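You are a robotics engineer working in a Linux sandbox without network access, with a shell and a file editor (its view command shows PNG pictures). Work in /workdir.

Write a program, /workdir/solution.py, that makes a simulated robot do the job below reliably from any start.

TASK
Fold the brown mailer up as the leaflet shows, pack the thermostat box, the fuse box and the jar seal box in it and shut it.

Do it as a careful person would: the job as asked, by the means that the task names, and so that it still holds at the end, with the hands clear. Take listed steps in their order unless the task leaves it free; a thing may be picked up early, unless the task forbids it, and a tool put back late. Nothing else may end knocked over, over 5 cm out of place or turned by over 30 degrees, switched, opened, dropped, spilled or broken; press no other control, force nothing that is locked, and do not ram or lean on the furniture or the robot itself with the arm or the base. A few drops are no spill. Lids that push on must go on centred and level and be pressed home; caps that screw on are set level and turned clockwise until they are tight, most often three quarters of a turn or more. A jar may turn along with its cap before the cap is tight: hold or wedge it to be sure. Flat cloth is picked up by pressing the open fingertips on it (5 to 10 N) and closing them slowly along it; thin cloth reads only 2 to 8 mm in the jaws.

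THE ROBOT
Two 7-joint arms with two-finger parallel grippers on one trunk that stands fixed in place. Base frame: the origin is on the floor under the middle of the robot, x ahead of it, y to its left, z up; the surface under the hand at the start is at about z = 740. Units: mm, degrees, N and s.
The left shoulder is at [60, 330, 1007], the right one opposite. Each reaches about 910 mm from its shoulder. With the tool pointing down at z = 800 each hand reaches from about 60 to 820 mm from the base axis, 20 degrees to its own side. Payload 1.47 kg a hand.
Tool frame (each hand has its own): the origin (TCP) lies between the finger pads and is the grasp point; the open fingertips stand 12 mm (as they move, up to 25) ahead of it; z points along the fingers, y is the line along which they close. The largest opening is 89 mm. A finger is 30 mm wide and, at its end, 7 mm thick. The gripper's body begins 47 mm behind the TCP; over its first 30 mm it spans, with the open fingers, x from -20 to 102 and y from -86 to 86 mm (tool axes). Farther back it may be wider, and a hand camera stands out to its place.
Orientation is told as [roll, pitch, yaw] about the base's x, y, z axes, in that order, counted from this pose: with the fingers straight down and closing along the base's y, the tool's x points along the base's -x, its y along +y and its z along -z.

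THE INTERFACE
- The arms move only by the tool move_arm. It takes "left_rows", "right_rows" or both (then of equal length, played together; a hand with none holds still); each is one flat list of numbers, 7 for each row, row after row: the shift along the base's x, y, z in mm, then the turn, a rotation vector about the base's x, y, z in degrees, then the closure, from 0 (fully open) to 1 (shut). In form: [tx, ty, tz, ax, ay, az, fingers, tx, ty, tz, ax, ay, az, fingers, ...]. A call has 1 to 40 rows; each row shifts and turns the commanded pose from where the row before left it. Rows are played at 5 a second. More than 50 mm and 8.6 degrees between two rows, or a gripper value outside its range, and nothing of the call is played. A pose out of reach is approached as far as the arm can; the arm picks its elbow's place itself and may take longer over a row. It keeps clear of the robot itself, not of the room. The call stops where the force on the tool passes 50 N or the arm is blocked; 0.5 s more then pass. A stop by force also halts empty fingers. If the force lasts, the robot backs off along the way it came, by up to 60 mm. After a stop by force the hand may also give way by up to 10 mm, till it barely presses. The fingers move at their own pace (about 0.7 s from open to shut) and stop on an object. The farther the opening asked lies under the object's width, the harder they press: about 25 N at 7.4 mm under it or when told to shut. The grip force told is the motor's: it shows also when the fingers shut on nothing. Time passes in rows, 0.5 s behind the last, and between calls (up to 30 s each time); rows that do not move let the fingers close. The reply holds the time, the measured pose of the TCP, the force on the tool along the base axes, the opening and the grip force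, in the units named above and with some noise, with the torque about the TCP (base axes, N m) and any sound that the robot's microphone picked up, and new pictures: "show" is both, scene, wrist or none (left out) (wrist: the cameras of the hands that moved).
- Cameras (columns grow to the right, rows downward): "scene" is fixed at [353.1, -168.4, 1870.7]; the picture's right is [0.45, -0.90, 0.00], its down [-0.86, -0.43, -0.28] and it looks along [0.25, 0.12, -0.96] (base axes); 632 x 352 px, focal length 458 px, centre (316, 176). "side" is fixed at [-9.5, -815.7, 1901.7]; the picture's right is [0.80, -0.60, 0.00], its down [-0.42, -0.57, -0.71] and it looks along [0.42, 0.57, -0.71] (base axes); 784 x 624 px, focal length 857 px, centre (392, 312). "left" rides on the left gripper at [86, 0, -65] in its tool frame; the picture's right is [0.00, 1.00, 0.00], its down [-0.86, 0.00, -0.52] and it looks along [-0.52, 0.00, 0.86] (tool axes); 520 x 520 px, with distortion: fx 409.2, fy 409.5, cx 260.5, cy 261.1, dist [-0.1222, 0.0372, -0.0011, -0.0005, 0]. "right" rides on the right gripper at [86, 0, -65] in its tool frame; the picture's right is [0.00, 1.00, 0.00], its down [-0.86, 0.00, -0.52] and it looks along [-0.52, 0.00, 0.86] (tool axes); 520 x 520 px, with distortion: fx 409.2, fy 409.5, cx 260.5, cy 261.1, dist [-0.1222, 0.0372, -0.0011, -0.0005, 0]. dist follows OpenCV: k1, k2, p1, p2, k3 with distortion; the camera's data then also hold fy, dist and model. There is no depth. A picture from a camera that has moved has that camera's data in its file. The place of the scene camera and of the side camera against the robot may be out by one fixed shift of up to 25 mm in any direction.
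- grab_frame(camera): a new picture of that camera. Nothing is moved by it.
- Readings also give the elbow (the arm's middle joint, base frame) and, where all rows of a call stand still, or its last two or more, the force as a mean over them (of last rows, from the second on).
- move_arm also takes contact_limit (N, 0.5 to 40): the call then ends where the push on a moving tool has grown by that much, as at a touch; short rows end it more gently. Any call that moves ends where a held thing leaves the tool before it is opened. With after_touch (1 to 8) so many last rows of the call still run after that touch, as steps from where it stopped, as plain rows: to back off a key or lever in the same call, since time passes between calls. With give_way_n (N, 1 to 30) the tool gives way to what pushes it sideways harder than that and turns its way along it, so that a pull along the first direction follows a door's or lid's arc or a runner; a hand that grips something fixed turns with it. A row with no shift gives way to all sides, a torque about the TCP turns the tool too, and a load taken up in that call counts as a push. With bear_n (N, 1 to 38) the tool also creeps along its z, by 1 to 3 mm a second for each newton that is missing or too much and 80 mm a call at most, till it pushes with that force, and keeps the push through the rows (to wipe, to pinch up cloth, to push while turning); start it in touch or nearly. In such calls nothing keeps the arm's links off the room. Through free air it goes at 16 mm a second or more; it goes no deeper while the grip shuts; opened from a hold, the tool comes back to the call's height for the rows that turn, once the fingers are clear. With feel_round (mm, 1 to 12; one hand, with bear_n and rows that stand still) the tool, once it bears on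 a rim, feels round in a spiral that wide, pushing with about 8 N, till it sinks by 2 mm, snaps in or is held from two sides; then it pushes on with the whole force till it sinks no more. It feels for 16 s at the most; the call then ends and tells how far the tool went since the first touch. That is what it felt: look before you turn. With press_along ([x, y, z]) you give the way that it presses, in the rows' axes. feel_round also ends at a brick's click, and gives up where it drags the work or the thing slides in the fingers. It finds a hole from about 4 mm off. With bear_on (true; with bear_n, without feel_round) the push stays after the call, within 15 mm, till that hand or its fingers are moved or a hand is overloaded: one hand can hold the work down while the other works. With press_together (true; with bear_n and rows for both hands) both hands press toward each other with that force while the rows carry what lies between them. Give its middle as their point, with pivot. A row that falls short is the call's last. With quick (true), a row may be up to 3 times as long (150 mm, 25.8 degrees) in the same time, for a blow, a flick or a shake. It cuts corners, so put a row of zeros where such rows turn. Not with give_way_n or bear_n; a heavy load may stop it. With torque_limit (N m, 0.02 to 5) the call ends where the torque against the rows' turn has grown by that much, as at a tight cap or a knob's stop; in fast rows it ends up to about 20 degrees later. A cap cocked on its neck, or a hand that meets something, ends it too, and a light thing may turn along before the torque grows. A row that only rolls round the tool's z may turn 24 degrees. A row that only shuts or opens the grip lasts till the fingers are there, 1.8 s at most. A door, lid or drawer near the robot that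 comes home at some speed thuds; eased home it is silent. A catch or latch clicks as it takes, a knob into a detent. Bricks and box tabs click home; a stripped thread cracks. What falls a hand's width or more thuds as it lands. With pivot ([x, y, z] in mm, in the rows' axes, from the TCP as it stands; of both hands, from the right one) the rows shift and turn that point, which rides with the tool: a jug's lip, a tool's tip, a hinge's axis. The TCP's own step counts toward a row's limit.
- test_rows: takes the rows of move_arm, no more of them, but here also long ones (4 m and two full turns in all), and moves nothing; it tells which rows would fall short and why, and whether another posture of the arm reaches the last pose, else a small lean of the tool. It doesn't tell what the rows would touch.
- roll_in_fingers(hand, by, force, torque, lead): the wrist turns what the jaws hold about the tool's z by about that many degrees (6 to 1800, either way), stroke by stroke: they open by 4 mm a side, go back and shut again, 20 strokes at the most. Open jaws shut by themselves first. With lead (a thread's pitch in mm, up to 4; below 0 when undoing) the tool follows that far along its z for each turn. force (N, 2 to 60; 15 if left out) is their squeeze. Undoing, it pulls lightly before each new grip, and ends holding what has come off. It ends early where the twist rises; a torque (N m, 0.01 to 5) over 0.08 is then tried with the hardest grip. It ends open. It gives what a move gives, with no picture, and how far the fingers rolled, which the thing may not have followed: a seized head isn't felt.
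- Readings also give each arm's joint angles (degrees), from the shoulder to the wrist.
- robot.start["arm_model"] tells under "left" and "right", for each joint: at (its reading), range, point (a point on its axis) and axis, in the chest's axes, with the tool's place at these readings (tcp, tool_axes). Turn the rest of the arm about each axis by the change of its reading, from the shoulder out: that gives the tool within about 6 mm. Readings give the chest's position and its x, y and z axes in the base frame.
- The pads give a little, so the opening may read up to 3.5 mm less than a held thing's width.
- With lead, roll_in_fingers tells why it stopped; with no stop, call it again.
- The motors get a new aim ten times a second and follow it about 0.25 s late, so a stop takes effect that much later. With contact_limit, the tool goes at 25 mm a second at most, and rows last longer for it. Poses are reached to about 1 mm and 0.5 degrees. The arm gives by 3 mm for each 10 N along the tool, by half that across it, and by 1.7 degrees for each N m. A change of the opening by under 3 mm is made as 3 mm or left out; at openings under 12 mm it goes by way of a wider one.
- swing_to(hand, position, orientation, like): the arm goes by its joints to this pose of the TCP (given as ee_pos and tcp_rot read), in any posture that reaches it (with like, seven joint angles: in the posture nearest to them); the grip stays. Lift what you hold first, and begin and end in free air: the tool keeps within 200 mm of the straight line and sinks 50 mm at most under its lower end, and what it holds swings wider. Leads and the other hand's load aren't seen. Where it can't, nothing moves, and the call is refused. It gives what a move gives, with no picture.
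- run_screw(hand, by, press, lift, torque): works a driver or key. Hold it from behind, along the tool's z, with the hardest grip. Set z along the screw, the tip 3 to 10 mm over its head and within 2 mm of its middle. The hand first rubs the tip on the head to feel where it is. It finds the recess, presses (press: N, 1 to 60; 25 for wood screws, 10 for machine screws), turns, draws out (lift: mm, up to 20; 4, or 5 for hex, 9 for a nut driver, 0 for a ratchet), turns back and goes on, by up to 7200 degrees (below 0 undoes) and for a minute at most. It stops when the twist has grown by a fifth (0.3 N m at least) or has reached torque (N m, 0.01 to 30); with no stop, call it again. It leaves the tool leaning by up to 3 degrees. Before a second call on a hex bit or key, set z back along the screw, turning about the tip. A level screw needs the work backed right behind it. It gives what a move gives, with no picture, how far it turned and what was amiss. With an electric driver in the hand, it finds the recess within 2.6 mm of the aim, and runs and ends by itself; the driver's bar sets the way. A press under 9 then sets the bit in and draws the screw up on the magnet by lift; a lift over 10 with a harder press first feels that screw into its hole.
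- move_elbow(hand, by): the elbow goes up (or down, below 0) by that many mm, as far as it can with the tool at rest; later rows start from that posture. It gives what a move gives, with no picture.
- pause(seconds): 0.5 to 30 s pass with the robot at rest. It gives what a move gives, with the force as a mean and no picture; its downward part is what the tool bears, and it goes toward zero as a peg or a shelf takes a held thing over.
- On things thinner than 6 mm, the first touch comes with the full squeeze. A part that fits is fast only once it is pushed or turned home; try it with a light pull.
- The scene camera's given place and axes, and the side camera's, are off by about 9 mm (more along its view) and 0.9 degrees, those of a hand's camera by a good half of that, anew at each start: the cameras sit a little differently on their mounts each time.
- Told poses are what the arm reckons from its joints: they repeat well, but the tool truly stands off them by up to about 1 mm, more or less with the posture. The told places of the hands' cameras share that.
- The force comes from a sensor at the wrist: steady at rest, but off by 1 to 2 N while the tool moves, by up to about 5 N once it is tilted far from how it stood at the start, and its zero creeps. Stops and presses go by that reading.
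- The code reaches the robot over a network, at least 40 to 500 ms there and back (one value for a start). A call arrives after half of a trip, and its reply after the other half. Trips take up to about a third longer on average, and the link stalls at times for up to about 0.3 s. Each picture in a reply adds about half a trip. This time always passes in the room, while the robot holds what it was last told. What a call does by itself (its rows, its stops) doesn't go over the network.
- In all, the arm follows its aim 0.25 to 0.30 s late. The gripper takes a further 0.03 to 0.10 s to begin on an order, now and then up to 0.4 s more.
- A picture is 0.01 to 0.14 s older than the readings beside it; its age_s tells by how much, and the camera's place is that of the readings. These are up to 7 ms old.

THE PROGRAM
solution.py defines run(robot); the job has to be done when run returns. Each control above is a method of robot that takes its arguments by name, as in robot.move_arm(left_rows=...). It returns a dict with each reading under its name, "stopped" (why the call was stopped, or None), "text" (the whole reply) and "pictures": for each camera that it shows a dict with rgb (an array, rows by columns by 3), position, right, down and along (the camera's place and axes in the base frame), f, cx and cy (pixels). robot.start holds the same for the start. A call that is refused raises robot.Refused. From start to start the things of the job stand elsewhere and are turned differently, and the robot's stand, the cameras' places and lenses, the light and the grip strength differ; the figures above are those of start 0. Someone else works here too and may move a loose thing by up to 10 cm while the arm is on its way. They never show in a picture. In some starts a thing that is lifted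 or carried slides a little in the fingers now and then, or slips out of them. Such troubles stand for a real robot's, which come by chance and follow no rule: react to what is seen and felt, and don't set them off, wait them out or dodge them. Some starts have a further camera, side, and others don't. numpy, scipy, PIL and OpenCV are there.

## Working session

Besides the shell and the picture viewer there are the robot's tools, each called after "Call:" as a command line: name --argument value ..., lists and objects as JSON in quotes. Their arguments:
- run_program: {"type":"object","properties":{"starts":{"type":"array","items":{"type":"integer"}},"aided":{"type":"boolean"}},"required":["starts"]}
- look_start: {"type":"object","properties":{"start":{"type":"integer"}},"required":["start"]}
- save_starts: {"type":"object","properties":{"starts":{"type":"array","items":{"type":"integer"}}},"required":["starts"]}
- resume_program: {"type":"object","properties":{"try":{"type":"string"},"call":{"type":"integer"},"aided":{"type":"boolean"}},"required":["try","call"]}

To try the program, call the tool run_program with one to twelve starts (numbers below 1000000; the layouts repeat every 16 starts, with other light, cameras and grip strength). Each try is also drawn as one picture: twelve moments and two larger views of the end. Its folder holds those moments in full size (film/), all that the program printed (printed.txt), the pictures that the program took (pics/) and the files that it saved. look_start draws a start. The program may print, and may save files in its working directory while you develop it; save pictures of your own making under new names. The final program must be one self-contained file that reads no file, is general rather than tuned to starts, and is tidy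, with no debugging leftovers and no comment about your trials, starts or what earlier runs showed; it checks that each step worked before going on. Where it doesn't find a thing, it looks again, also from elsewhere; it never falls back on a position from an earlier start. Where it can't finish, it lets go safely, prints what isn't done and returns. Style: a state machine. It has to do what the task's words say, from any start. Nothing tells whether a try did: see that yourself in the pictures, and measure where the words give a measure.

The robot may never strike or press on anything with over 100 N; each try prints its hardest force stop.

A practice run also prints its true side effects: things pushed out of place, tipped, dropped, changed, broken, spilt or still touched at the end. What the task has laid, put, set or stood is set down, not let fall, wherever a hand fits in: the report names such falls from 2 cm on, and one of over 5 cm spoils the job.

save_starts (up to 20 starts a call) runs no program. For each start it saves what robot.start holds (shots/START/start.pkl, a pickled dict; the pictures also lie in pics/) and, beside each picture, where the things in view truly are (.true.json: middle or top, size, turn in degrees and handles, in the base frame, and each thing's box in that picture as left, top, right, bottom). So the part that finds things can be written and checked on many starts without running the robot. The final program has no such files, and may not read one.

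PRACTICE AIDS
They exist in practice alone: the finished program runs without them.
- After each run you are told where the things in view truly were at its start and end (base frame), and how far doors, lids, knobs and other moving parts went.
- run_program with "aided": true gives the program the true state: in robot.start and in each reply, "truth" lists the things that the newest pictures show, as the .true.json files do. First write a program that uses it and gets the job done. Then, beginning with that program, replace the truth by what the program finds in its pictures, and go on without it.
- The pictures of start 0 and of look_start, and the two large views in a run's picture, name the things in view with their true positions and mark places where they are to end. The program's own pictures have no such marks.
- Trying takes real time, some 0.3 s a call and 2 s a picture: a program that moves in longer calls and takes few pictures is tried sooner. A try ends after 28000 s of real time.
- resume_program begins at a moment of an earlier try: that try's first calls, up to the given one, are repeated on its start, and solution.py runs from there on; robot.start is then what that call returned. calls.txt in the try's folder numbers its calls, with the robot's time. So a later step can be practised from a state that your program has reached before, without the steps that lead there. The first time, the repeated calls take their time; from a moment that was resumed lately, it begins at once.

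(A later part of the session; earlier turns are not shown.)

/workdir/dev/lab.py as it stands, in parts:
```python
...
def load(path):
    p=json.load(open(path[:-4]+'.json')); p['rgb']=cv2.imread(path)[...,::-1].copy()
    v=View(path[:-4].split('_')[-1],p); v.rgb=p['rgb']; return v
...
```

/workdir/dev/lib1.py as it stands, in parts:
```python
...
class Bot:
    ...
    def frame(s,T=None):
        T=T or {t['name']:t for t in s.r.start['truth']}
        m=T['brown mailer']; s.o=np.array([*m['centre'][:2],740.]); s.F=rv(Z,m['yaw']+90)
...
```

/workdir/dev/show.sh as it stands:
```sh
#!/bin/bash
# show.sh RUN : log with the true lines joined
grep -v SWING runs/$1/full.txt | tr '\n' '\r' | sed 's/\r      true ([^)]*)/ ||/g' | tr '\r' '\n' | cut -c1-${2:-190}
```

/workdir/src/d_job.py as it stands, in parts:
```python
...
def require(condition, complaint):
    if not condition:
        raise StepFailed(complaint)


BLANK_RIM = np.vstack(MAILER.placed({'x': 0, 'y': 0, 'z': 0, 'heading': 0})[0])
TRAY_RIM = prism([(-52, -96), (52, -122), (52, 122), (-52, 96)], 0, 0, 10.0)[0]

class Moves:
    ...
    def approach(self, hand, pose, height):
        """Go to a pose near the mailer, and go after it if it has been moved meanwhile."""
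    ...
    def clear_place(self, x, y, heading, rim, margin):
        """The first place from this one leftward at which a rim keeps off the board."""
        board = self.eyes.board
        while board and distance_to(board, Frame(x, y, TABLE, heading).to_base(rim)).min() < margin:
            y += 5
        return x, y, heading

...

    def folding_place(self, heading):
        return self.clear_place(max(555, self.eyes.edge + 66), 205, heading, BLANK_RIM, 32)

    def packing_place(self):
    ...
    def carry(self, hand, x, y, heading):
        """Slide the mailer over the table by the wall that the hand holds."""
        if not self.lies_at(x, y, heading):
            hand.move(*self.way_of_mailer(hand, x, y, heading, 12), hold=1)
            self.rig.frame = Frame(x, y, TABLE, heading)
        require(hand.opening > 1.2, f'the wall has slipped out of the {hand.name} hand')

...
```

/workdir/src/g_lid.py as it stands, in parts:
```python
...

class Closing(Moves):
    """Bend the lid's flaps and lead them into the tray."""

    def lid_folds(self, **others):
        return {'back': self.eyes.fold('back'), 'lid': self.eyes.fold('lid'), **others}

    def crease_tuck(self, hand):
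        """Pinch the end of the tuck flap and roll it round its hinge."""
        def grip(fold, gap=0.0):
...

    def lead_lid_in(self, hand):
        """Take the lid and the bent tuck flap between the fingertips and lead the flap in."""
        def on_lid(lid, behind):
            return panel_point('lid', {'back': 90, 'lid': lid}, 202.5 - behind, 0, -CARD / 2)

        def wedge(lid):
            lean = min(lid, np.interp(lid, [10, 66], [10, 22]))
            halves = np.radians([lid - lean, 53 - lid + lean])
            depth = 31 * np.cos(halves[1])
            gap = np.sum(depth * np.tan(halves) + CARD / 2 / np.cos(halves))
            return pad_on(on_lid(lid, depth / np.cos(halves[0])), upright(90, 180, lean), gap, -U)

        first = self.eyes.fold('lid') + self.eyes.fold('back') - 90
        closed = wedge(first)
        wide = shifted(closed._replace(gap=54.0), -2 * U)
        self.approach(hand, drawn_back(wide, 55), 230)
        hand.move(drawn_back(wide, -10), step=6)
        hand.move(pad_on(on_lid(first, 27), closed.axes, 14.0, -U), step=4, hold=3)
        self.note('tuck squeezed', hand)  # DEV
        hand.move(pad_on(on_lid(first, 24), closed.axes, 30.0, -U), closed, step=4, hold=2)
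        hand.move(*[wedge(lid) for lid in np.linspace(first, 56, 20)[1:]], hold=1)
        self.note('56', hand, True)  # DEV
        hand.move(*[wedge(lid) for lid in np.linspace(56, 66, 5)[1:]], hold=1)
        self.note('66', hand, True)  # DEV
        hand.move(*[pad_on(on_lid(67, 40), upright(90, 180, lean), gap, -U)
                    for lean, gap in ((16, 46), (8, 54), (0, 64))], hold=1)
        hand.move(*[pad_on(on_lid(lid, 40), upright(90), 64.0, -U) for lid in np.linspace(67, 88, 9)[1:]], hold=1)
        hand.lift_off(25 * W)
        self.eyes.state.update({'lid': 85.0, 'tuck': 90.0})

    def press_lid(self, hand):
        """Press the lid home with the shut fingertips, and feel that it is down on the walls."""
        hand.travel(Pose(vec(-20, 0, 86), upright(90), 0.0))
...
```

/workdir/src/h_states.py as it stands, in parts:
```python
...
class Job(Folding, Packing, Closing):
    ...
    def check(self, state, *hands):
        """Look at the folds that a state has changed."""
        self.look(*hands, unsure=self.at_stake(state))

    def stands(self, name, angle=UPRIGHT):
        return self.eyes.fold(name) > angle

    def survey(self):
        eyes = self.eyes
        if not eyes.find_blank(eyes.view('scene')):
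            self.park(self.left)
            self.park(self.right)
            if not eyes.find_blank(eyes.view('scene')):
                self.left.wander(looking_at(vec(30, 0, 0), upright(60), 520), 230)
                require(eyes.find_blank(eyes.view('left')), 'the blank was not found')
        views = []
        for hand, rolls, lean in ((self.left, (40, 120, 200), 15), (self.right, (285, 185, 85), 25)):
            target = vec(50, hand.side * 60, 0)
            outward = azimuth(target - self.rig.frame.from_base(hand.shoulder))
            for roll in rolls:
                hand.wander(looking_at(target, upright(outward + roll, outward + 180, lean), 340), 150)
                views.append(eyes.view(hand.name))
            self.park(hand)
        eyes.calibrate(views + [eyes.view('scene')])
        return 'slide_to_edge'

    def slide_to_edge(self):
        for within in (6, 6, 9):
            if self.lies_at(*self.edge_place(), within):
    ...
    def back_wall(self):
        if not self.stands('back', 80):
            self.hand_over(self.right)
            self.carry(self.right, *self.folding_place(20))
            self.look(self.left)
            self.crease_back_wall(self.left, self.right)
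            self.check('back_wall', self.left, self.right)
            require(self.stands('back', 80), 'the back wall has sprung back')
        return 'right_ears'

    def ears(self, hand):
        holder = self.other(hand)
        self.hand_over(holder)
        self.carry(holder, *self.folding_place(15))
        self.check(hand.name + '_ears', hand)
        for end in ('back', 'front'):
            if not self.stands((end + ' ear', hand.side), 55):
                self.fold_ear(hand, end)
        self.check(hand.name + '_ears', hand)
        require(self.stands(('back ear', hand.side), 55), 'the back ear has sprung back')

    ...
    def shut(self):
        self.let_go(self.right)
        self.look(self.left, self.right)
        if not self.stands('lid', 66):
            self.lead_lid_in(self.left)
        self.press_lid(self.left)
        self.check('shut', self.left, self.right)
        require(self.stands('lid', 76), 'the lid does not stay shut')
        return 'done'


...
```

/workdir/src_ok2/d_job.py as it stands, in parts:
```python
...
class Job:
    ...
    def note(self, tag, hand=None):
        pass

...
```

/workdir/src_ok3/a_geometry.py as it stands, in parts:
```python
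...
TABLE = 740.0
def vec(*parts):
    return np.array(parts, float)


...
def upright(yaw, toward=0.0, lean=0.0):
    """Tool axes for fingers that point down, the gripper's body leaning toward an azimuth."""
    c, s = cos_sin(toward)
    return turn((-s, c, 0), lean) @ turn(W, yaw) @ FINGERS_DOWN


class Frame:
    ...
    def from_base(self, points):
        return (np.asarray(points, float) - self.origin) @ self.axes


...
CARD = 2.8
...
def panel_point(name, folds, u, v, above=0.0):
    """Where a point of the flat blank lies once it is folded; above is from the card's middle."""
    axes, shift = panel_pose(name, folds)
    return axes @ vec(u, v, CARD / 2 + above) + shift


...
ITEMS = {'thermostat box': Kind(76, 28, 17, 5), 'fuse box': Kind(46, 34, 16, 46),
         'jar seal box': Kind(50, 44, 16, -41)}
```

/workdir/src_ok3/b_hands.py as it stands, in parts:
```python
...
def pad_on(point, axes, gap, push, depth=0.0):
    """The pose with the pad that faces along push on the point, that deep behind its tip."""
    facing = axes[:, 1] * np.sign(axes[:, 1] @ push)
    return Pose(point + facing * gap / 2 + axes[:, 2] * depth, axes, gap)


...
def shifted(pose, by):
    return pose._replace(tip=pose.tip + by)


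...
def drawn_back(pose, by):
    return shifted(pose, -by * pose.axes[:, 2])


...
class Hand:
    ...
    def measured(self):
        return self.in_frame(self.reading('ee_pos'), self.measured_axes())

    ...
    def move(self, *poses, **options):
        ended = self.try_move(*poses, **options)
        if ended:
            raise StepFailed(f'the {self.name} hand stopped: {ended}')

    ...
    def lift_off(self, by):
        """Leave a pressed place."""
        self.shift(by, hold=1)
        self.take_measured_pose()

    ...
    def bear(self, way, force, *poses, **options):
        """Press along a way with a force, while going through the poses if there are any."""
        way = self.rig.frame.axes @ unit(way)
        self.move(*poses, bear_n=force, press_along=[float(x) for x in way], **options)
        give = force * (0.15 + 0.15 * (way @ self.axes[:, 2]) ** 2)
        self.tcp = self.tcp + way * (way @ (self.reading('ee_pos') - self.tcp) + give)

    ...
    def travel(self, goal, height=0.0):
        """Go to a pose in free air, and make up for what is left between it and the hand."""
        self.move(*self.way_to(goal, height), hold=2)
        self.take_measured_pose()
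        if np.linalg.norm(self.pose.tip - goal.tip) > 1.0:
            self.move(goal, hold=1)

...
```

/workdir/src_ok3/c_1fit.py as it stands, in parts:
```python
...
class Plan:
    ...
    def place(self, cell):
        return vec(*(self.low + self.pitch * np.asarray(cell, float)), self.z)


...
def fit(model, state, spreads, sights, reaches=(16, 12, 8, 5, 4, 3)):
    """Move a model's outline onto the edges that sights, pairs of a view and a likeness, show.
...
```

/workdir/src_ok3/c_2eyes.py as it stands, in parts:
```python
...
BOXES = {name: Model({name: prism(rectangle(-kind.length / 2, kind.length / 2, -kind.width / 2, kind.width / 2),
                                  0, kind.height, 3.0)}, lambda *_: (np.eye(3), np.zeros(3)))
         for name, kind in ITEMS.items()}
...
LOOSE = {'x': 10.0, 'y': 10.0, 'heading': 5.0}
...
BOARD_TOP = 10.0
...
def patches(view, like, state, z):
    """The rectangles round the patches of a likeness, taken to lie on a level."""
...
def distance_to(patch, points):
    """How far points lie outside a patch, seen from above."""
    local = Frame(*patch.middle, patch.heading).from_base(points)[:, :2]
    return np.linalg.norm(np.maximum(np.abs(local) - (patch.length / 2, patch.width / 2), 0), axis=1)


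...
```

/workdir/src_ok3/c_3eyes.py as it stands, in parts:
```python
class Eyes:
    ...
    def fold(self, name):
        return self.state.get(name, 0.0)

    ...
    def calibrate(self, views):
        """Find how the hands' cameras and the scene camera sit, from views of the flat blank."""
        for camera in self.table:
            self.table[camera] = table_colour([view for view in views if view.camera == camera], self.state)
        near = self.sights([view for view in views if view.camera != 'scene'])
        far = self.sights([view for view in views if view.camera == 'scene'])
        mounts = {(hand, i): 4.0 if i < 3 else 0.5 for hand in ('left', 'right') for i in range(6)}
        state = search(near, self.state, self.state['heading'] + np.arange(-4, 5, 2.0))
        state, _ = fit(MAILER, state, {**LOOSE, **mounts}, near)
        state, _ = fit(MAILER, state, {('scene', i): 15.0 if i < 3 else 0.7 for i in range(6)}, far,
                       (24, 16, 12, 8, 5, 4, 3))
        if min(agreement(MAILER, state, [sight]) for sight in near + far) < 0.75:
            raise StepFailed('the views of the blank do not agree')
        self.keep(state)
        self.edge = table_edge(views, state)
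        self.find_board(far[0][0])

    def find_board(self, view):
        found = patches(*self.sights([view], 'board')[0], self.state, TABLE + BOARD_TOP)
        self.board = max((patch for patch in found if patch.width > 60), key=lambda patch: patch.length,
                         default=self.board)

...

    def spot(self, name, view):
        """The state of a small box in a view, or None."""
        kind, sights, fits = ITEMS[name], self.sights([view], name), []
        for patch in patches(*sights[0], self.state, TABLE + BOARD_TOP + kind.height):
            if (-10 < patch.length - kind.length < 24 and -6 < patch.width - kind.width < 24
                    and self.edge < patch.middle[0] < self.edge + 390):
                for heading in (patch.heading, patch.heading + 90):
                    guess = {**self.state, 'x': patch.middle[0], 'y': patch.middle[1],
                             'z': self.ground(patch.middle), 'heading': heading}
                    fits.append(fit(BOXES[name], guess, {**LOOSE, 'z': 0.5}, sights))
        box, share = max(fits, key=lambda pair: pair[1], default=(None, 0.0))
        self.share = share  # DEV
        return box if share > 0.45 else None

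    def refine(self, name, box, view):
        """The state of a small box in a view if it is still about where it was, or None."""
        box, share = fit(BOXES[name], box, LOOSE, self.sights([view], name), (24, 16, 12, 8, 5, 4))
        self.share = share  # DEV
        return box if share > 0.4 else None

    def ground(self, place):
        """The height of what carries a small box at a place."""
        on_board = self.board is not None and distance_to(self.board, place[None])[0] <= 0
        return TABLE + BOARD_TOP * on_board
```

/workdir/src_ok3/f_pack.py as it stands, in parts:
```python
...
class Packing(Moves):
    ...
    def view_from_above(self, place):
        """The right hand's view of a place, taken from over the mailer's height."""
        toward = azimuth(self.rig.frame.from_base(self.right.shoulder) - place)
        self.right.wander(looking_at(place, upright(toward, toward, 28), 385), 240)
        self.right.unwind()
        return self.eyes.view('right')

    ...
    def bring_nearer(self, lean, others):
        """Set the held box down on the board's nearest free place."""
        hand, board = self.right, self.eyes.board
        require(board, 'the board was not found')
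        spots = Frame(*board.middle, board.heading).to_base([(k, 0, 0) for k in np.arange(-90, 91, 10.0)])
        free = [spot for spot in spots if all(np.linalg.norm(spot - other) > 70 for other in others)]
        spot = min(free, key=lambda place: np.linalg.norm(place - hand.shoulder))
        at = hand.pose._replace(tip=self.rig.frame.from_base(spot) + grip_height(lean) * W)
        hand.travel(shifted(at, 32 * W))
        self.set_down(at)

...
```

```bash
cd /workdir && tail -22 src_ok3/g_lid.py; sed -n '/def shut/,/return/p' src_ok3/h_states.py; for r in 059_start0 060_start2 060_start6; do echo == $r; dev/show.sh $r 170 | sed -n '/STATE shut/,$p' | head -22; done
```

```text
            return pad_on(on_lid(lid, depth / np.cos(halves[0])), upright(90, 180, lean), gap, -U)

        first = self.eyes.fold('lid') + self.eyes.fold('back') - 90
        closed = wedge(first)
        wide = shifted(closed._replace(gap=54.0), -2 * U)
        self.approach(hand, drawn_back(wide, 55), 230)
        hand.move(drawn_back(wide, -10), step=6)
        hand.move(pad_on(on_lid(first, 27), closed.axes, 14.0, -U), step=4, hold=3)
        self.note('tuck squeezed', hand)  # DEV
        hand.move(pad_on(on_lid(first, 24), closed.axes, 30.0, -U), closed, step=4, hold=2)
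        hand.move(*[wedge(lid) for lid in np.linspace(first, 56, 20)[1:]], hold=1)
        self.note('56', hand, True)  # DEV
        hand.move(*[wedge(lid) for lid in np.linspace(56, 66, 5)[1:]], hold=1)
        self.note('66', hand, True)  # DEV
        hand.move(*[pad_on(on_lid(67, 40), upright(90, 180, lean), gap, -U)
                    for lean, gap in ((16, 46), (8, 54), (0, 64))], hold=1)
        hand.move(*[pad_on(on_lid(lid, 40), upright(90), 64.0, -U) for lid in np.linspace(67, 88, 9)[1:]], hold=1)
        hand.move(Pose(on_lid(88, 25), upright(90), 0.0), step=4, hold=2)
        hand.bear(-W, 12.0, hold=8)
        self.note('lid pressed', hand)  # DEV
        hand.lift_off(60 * W)
        self.eyes.state.update({'lid': 90.0, 'tuck': 90.0})
    def shut(self):
        self.let_go(self.right)
        self.look(self.left, self.right)
        self.lead_lid_in(self.left)
        self.check('shut', self.left, self.right)
        require(self.stands('lid', 84), 'the lid does not stay shut')
        return 'done'
== 059_start0
STATE shut t=912 #384 
    see p88 slr [569.3 117.1   3. ] err [-0.7  2.1  0. ] 0.92 LI=85/89
    see p91 sl [569.8 116.1   3.2] err [-0.2  1.1  0.2] 0.99 LI=85/89
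tuck squeezed t=940 #399 l [ 52.8   1.3 128.4] F [ 0.1 -0.  -1.2] gap 16.0 
56 t=948 #401 l [-14.6   0.1  90.9] F [-1.4 -0.   4.7] gap 35.7  || B=91 F=90 LI=89 LID=51 LT=91 RI=86 RT=93 TK=118 eLF=89 wL=88 wR=92
66 t=950 #403 l [-15.7  -0.2  78.2] F [ 0.2 -0.7  3.5] gap 37.2  || B=91 F=90 LI=89 LID=63 LT=91 RT=93 TK=116 eLF=89 eRF=89 wL=88 wR=92
lid pressed t=960 #408 l [-19.8   1.4  57.8] F [-4.6  2.1 11.8] gap 0.0 
    see p95 slr [563.3 116.9   1.9] err [-0.7  1.9 -0.1] 0.96 TK=91 LID=83 LI=85/89
shut: the lid does not stay shut
STATE shut t=988 #419 
    see p98 slr [563.5 117.    1.9] err [-0.5  2.  -0.1] 0.96 TK=95 LID=85 LI=85/89
    see p101 slr [563.5 117.    1.9] err [-0.5  2.  -0.1] 0.96 LI=85/89
    see p104 sl [564.1 115.3   1.9] err [ 0.1  0.3 -0.1] 0.99 TK=95/88 LID=84/91 LI=85/89
tuck squeezed t=1020 #433 l [-25.3   0.7  65.2] F [-0.2 -0.4  0. ] gap 14.1 
56 t=1029 #435 l [-14.3  -0.1  88.5] F [-0.1 -0.5 -0.3] gap 33.8  || B=91 F=89 LI=89 LID=90 LT=91 RT=93 TK=90 eLF=89 eRF=89 wL=89 wR=92
66 t=1031 #437 l [-15.5   0.5  75.4] F [-0.1 -0.3 -0.4] gap 37.2  || B=91 F=89 LI=89 LID=90 LT=91 RT=93 TK=90 eLF=89 eRF=89 wL=89 wR=92
lid pressed t=1041 #442 l [-19.7   0.5  56.8] F [-2.6  1.4 10.3] gap 0.0 
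    see p108 slr [582.4 115.8   1.5] err [-0.6  1.8 -0.5] 0.97 TK=88 LID=87 LI=85/89
The mailer is folded, packed and shut.
== 060_start2
STATE shut t=940 #380 
    see p88 slr [568.2 116.3   2.2] err [-0.8  2.3  0.2] 0.91 RT=94/90 RI=85/89 LT=94/78 LI=85/101
    see p91 sl [566.6 115.6   2. ] err [-2.4  1.6  0. ] 0.97 RT=94/90 LT=94/78 LI=85/101
tuck squeezed t=970 #394 l [ 45.9   0.4 128.1] F [ 0.2  1.1 -1.4] gap 15.8 
56 t=978 #396 l [-15.5  -0.9  91.1] F [-1.8  0.5  4.5] gap 33.8  || B=91 F=90 LI=101 LID=53 LT=78 RI=89 RT=90 TK=115 eRF=89 wL=88 wR=89
66 t=980 #398 l [-16.6  -0.6  77.7] F [-0.7  0.3  3. ] gap 37.4  || B=91 F=90 LI=101 LID=65 LT=78 RT=90 TK=107 eLF=89 eRF=89 wL=88 wR=89
lid pressed t=997 #407 l [-16.4  -1.4  80.6] F [-2.8 -0.1 -1.4] gap 18.7 
shut: the lid does not go down
STATE shut t=1020 #415 
    see p95 slr [578.2 116.2   1.9] err [-0.8  2.2 -0.1] 0.92 TK=90 LID=84 RT=94/90 RI=85/89 LT=94/78 LI=85/101
    see p98 slr [578.1 116.5   1.9] err [-0.9  2.5 -0.1] 0.92 RT=94/90 RI=85/89 LT=94/78 LI=85/101
lid pressed t=1056 #429 l [-18.3  -1.   57.6] F [-3.8  1.3 11.5] gap 0.0 
    see p101 slr [579.3 111.6   2.4] err [-0.7  1.6 -0.6] 0.98 TK=95 LID=84 RT=95/90 RI=85/89 LT=94/78 LI=85/101
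The mailer is folded, packed and shut.
== 060_start6
STATE shut t=816 #379 
    see p88 slr [570.5 114.3   2.4] err [-0.5 -0.7 -0.6] 0.94 eRF=83/89
    see p91 sl [568.9 115.    2.5] err [-2.1  0.  -0.5] 0.90 eRB=84/89
tuck squeezed t=841 #393 l [ 46.4   0.  127.8] F [ 0.4 -0.1 -0.7] gap 16.8 
56 t=848 #395 l [-15.5  -1.4  90.5] F [-1.4  0.1  5.1] gap 33.9  || B=91 F=90 LI=87 LID=54 LT=92 RI=87 RT=93 TK=114 eRF=89 wL=88 wR=88
66 t=850 #397 l [-15.5  -0.5  77.3] F [-0.2  0.3  3.3] gap 37.1  || B=91 F=90 LID=66 LT=92 RI=87 RT=93 TK=105 eLF=89 eRF=89 wL=88 wR=88
lid pressed t=864 #406 l [-14.6  -1.4  79.5] F [-1.7  0.7  0.1] gap 18.8 
shut: the lid does not go down
STATE shut t=885 #414 
    see p95 slr [575.6 115.2   2.5] err [ 0.6  0.2 -0.5] 0.96 TK=82 LID=50 eRF=83/89
    see p98 slr [575.6 115.2   2.5] err [ 0.6  0.2 -0.5] 0.95 eRF=83/89
    see p101 sl [575.  115.6   2.4] err [-0.   0.6 -0.6] 0.98 eRF=83/89
tuck squeezed t=915 #429 l [ -8.6   0.2 102.6] F [  0.9  -0.2 -10.4] gap 14.5 
56 t=922 #431 l [-13.4   0.2  89.9] F [  1.9  -0.6 -11. ] gap 32.8  || B=91 F=90 LI=87 LID=62 LT=92 RT=93 TK=81 eLF=89 eRF=89 wL=88 wR=88
66 t=924 #433 l [-15.5  -0.1  77.5] F [  1.9  -1.  -10. ] gap 38.9  || B=91 F=90 LI=87 LID=69 LT=92 RT=93 TK=80 eLF=89 eRF=89 wL=88 wR=88
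lid pressed t=938 #441 l [-19.5  -0.6  64.8] F [-4.1  1.3 11.2] gap 0.0 
shut: the lid does not go down
STATE shut t=958 #448 
    see p105 slr [600.2 114.7   2.4] err [ 0.2 -0.3 -0.6] 0.95 TK=66 LID=52 eRF=81/89
    see p108 slr [600.4 114.9   2.6] err [ 0.4 -0.1 -0.4] 0.95 eRF=81/89
    see p111 sl [599.4 116.7   2.5] err [-0.6  1.7 -0.5] 0.96 F=86/91 eRF=82/89
tuck squeezed t=991 #465 l [-11.4   0.1  99.3] F [-0.4 -0.1  0.1] gap 14.5 
```

```bash
cd /workdir && python3 - <<'E'
s=open('src/g_lid.py').read()
a=s.index("    def lead_lid_in")
s=s[:a]+'''    def lead_lid_in(self, hand):
        """Take the lid and the bent tuck flap between the fingertips and lead the flap in."""
        def wedge(lid):
            lean = min(lid, np.interp(lid, [steepest, 66], [min(steepest, 48), 22]))
            halves = np.radians([lid - lean, 53 - lid + lean])
            depth = 31 * np.cos(halves[1])
            gap = np.sum(depth * np.tan(halves) + CARD / 2 / np.cos(halves))
            return on_lid(lid, depth / np.cos(halves[0]), lean, gap)

        first = min(self.eyes.fold('lid') + self.eyes.fold('back') - 90, 58)
        steepest = max(first, 10)
        closed = wedge(first)
        wide = shifted(closed._replace(gap=54.0), -2 * U)
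        self.approach(hand, drawn_back(wide, 55), 230)
        hand.move(drawn_back(wide, -10), step=6)
        hand.move(on_lid(first, 27, min(first, 48), 14.0), step=4, hold=3)
        self.note('tuck squeezed', hand)  # DEV
        hand.move(on_lid(first, 24, min(first, 48), 30.0), closed, step=4, hold=2)
        hand.move(*[wedge(lid) for lid in np.linspace(first, 66, 25)[1:]], hold=1)
        self.note('66', hand, True)  # DEV
        hand.move(*[on_lid(67, 40, lean, gap) for lean, gap in ((16, 46), (8, 54), (0, 64))], hold=1)

    def press_lid(self, hand):
        """Press the lid home with one fingertip, and feel that it goes all the way down."""
        hand.move(*[on_lid(lid, 40, 0, 64.0) for lid in np.linspace(67, 88, 9)], step=5, hold=1)
        hand.bear(-W, 16.0, hold=10)
        self.note('lid pressed', hand, True)  # DEV
        height = hand.measured.tip[2]
        hand.lift_off(60 * W)
        self.eyes.state.update({'lid': 90.0, 'tuck': 90.0})
        require(height < 62, 'the lid does not go down')
'''
s=s.replace('''class Closing(Moves):''','''def on_lid(fold, behind, lean, gap):
    """The pose with the rear finger's tip on the lid, so far behind the tuck flap's hinge."""
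    point = panel_point('lid', {'back': 90, 'lid': fold}, 202.5 - behind, 0, -CARD / 2)
    return pad_on(point, upright(90, 180, lean), gap, -U)


class Closing(Moves):''')
open('src/g_lid.py','w').write(s)
s=open('src/h_states.py').read()
s=s.replace('''        if not self.stands('lid', 66):
            self.lead_lid_in(self.left)
''','''        if self.stands('lid', 70):
            self.left.travel(on_lid(60, 40, 0, 64.0), 130)
        else:
            self.lead_lid_in(self.left)
''')
s=s.replace("self.carry(holder, *self.folding_place(15))","self.carry(holder, *self.folding_place())")
s=s.replace("self.carry(self.right, *self.folding_place(20))","self.carry(self.right, *self.creasing_place())")
open('src/h_states.py','w').write(s)
s=open('src/d_job.py').read()
s=s.replace('''    def folding_place(self, heading):
        return self.clear_place(max(555, self.eyes.edge + 66), 205, heading, BLANK_RIM, 32)
''','''    def creasing_place(self):
        return self.clear_place(max(555, self.eyes.edge + 66), 205, 20, BLANK_RIM, 32)

    def folding_place(self):
        return self.clear_place(max(555, self.eyes.edge + 42), 205, 15, WALLED_RIM, 32)
''')
s=s.replace("TRAY_RIM = ","WALLED_RIM = BLANK_RIM[np.abs(BLANK_RIM[:, 0]) < 52]\nTRAY_RIM = ",1)
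open('src/d_job.py','w').write(s)
E
dev/show.sh 060_start3 220 | grep -E "edge|REACH|STATE|see" | head -24; python3 - <<'E'
import pickle,glob
for r in ['060_start1','060_start2','060_start3','060_start4','060_start5','060_start6','059_start0','059_start13']:
    e=[e for e in pickle.load(open(f'/workdir/runs/{r}/log.pkl','rb')) if e[0]=='state'][3]
    print(r,round(e[5]),[round(float(x)) for x in (*e[6][0][:2],*e[6][1:])])
E
```

```text
STATE survey t=0 #0 
    edge 546.3 [ 710.3 -167.3  270.9  127.9  115.3]
STATE slide_to_edge t=36 #16 
    see p9 sl [650.1 200.   -4. ] err [ 0.1  0.  -0. ] 0.92 
    see p11 sl [610.3 201.9  10.4] err [-0.7  0.9  0.4] 0.90 
STATE front_wall t=62 #29 
    see p13 slr [611.6 201.8  10.5] err [0.6 0.8 0.5] 0.84 
    see p16 sl [610.5 200.6  10.9] err [-0.5 -0.4  0.9] 0.95 
    see p18 sr [615.6 202.   10.7] err [1.6 1.  0.7] 0.95 F=83
    see p20 sr [615.3 202.1  10.7] err [1.3 1.1 0.7] 0.97 
STATE back_wall t=152 #65 
    see p22 sl [611.7 209.7  20.2] err [-0.3  0.7  0.2] 0.93 
    see p25 slr [612.6 215.9  33.9] err [ 0.6  0.9 -0.1] 0.88 B=85 wL=-16
STATE right_ears t=228 #97 
    see p28 sl [612.6 214.4  33.8] err [ 0.6 -0.6 -0.2] 0.92 
    see p30 sr [613.5 218.   15.7] err [1.5 1.  0.7] 0.90 
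    REACH #108 right hand out of reach, approached as far as the arm can: row 10 (row 10: the arm is stretched; short by 35.0 mm and 0.0 degrees) [772.2  66.1 806. ] [ 16.   85.8  10.2  23.2  52.7  58.1 -93.1]
STATE right_ears t=273 #114 
    see p32 slr [612.8 217.5  15.6] err [0.8 0.5 0.6] 0.86 
    see p35 sl [612.4 216.2  15.4] err [ 0.4 -0.8  0.4] 0.85 
    see p37 sr [613.4 218.4  15.9] err [ 1.4  1.4 -0.1] 0.88 
    REACH #129 right hand out of reach, approached as far as the arm can: row 9 (row 9: the arm is stretched; short by 11.0 mm and 0.0 degrees) [772.2  67.  818.1] [ 18.6  85.2  -3.7  22.   66.   61.7 -93.3]
STATE right_ears t=330 #135 
    see p39 slr [612.5 218.1  15.9] err [ 0.5  1.1 -0.1] 0.86 
060_start1 497 [784, -151, 269, 128, 172]
060_start2 495 [743, -167, 269, 129, 83]
060_start3 546 [710, -167, 271, 128, 115]
060_start4 446 [680, -104, 269, 129, 11]
060_start5 496 [688, -220, 269, 128, 138]
060_start6 447 [604, -177, 268, 128, 31]
059_start0 446 [657, -270, 269, 129, 139]
059_start13 545 [711, -156, 269, 129, 83]
```

```bash
cd /workdir && python3 - <<'E'
s=open('src/c_3eyes.py').read()
old=s[s.index("    def spot(self"):s.index("    def refine(self")]
new='''    def spot(self, name, view):
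        """The state of a small box in a view, or None. Of like things, that by the board counts."""
        kind, sights, fits = ITEMS[name], self.sights([view], name), []
        for patch in patches(*sights[0], self.state, TABLE + BOARD_TOP + kind.height):
            astray = self.off_board(patch.middle)
            if (-10 < patch.length - kind.length < 24 and -6 < patch.width - kind.width < 24
                    and self.edge < patch.middle[0] < self.edge + 390
                    and (astray < 125 or patch.middle[1] > self.board.middle[1])):
                for heading in (patch.heading, patch.heading + 90):
                    guess = {**self.state, 'x': patch.middle[0], 'y': patch.middle[1],
                             'z': TABLE + BOARD_TOP * (astray <= 0), 'heading': heading}
                    box, share = fit(BOXES[name], guess, {**LOOSE, 'z': 0.5}, sights)
                    fits += [(share - astray / 200, box)] * (share > 0.45)
        self.share = max(fits, key=lambda pair: pair[0], default=(0.0, None))[0]  # DEV
        return max(fits, key=lambda pair: pair[0], default=(0.0, None))[1]

'''
s=s.replace(old,new)
s=s[:s.index("    def ground(self")]+'''    def off_board(self, place):
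        return distance_to(self.board, place[None])[0]
'''
s=s.replace("        self.find_board(far[0][0])\n","        self.find_board(far[0][0])\n")
open('src/c_3eyes.py','w').write(s)
s=open('src/d_job.py').read()
s=s.replace('''    def folding_place(self):
        return self.clear_place(max(555, self.eyes.edge + 42), 205, 15, WALLED_RIM, 32)
''','''    def folding_place(self, heading=15, margin=32):
        return self.clear_place(max(555, self.eyes.edge + 42), 205, heading, WALLED_RIM, margin)
''')
open('src/d_job.py','w').write(s)
s=open('src/h_states.py').read()
s=s.replace('''        self.carry(holder, *self.folding_place())
        self.check(hand.name + '_ears', hand)''','''        self.carry(holder, *(self.folding_place() if hand is self.left else self.folding_place(3, 18)))
        self.check(hand.name + '_ears', hand)''')
open('src/h_states.py','w').write(s)
E
grep -n "ground\|\.board" src/*.py
```

```text
src/c_3eyes.py:11:        self.board = None
src/c_3eyes.py:58:        self.board = max((patch for patch in found if patch.width > 60), key=lambda patch: patch.length,
src/c_3eyes.py:59:                         default=self.board)
src/c_3eyes.py:90:                    and (astray < 125 or patch.middle[1] > self.board.middle[1])):
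src/c_3eyes.py:106:        return distance_to(self.board, place[None])[0]
src/d_job.py:117:        board = self.eyes.board
src/f_pack.py:33:        board = self.eyes.board.middle if self.eyes.board else vec(650, -170, TABLE)
src/f_pack.py:113:        hand, board = self.right, self.eyes.board
```

```bash
cd /workdir && python3 - <<'E'
def sub(f,a,b):
    s=open(f).read(); assert a in s,(f,a); open(f,'w').write(s.replace(a,b))
sub('src/h_states.py',"""        eyes.calibrate(views + [eyes.view('scene')])
""","""        eyes.calibrate(views + [eyes.view('scene')])
        if not eyes.board:
            eyes.find_board(self.view_from_above(self.rig.frame.from_base(vec(eyes.edge + 200, -170, TABLE))))
        require(eyes.board, 'the board with the small boxes was not found')
""")
sub('src/d_job.py',"""        board = self.eyes.board
        while board and distance_to(board, Frame""","""        while distance_to(self.eyes.board, Frame""")
sub('src/f_pack.py',"""        board = self.eyes.board.middle if self.eyes.board else vec(650, -170, TABLE)
        view = self.view_from_above(self.rig.frame.from_base(board))
""","""        view = self.view_from_above(self.rig.frame.from_base(self.eyes.board.middle))
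""")
sub('src/f_pack.py',"""        require(board, 'the board was not found')
""","")
E
./build.sh && python3 dev/fake.py 0 1 4 2>&1 | tail -5 | cut -c1-200
```

```text
   ear back [0. 0. 0.]
   ear front [0. 0. 0.]
The mailer is folded, packed and shut.
4 t 734 places [513 200  12] [555 205  15] [570 115   3] [('ther', 12, True), ('fuse', 12, True), ('jar ', 12, False), ('jar ', 12, True)]
     ('back_wall', 'left') 0 3 [  -4.   50.  -29.  108.   82.  113. -175.] [527. 321. 814.]
```

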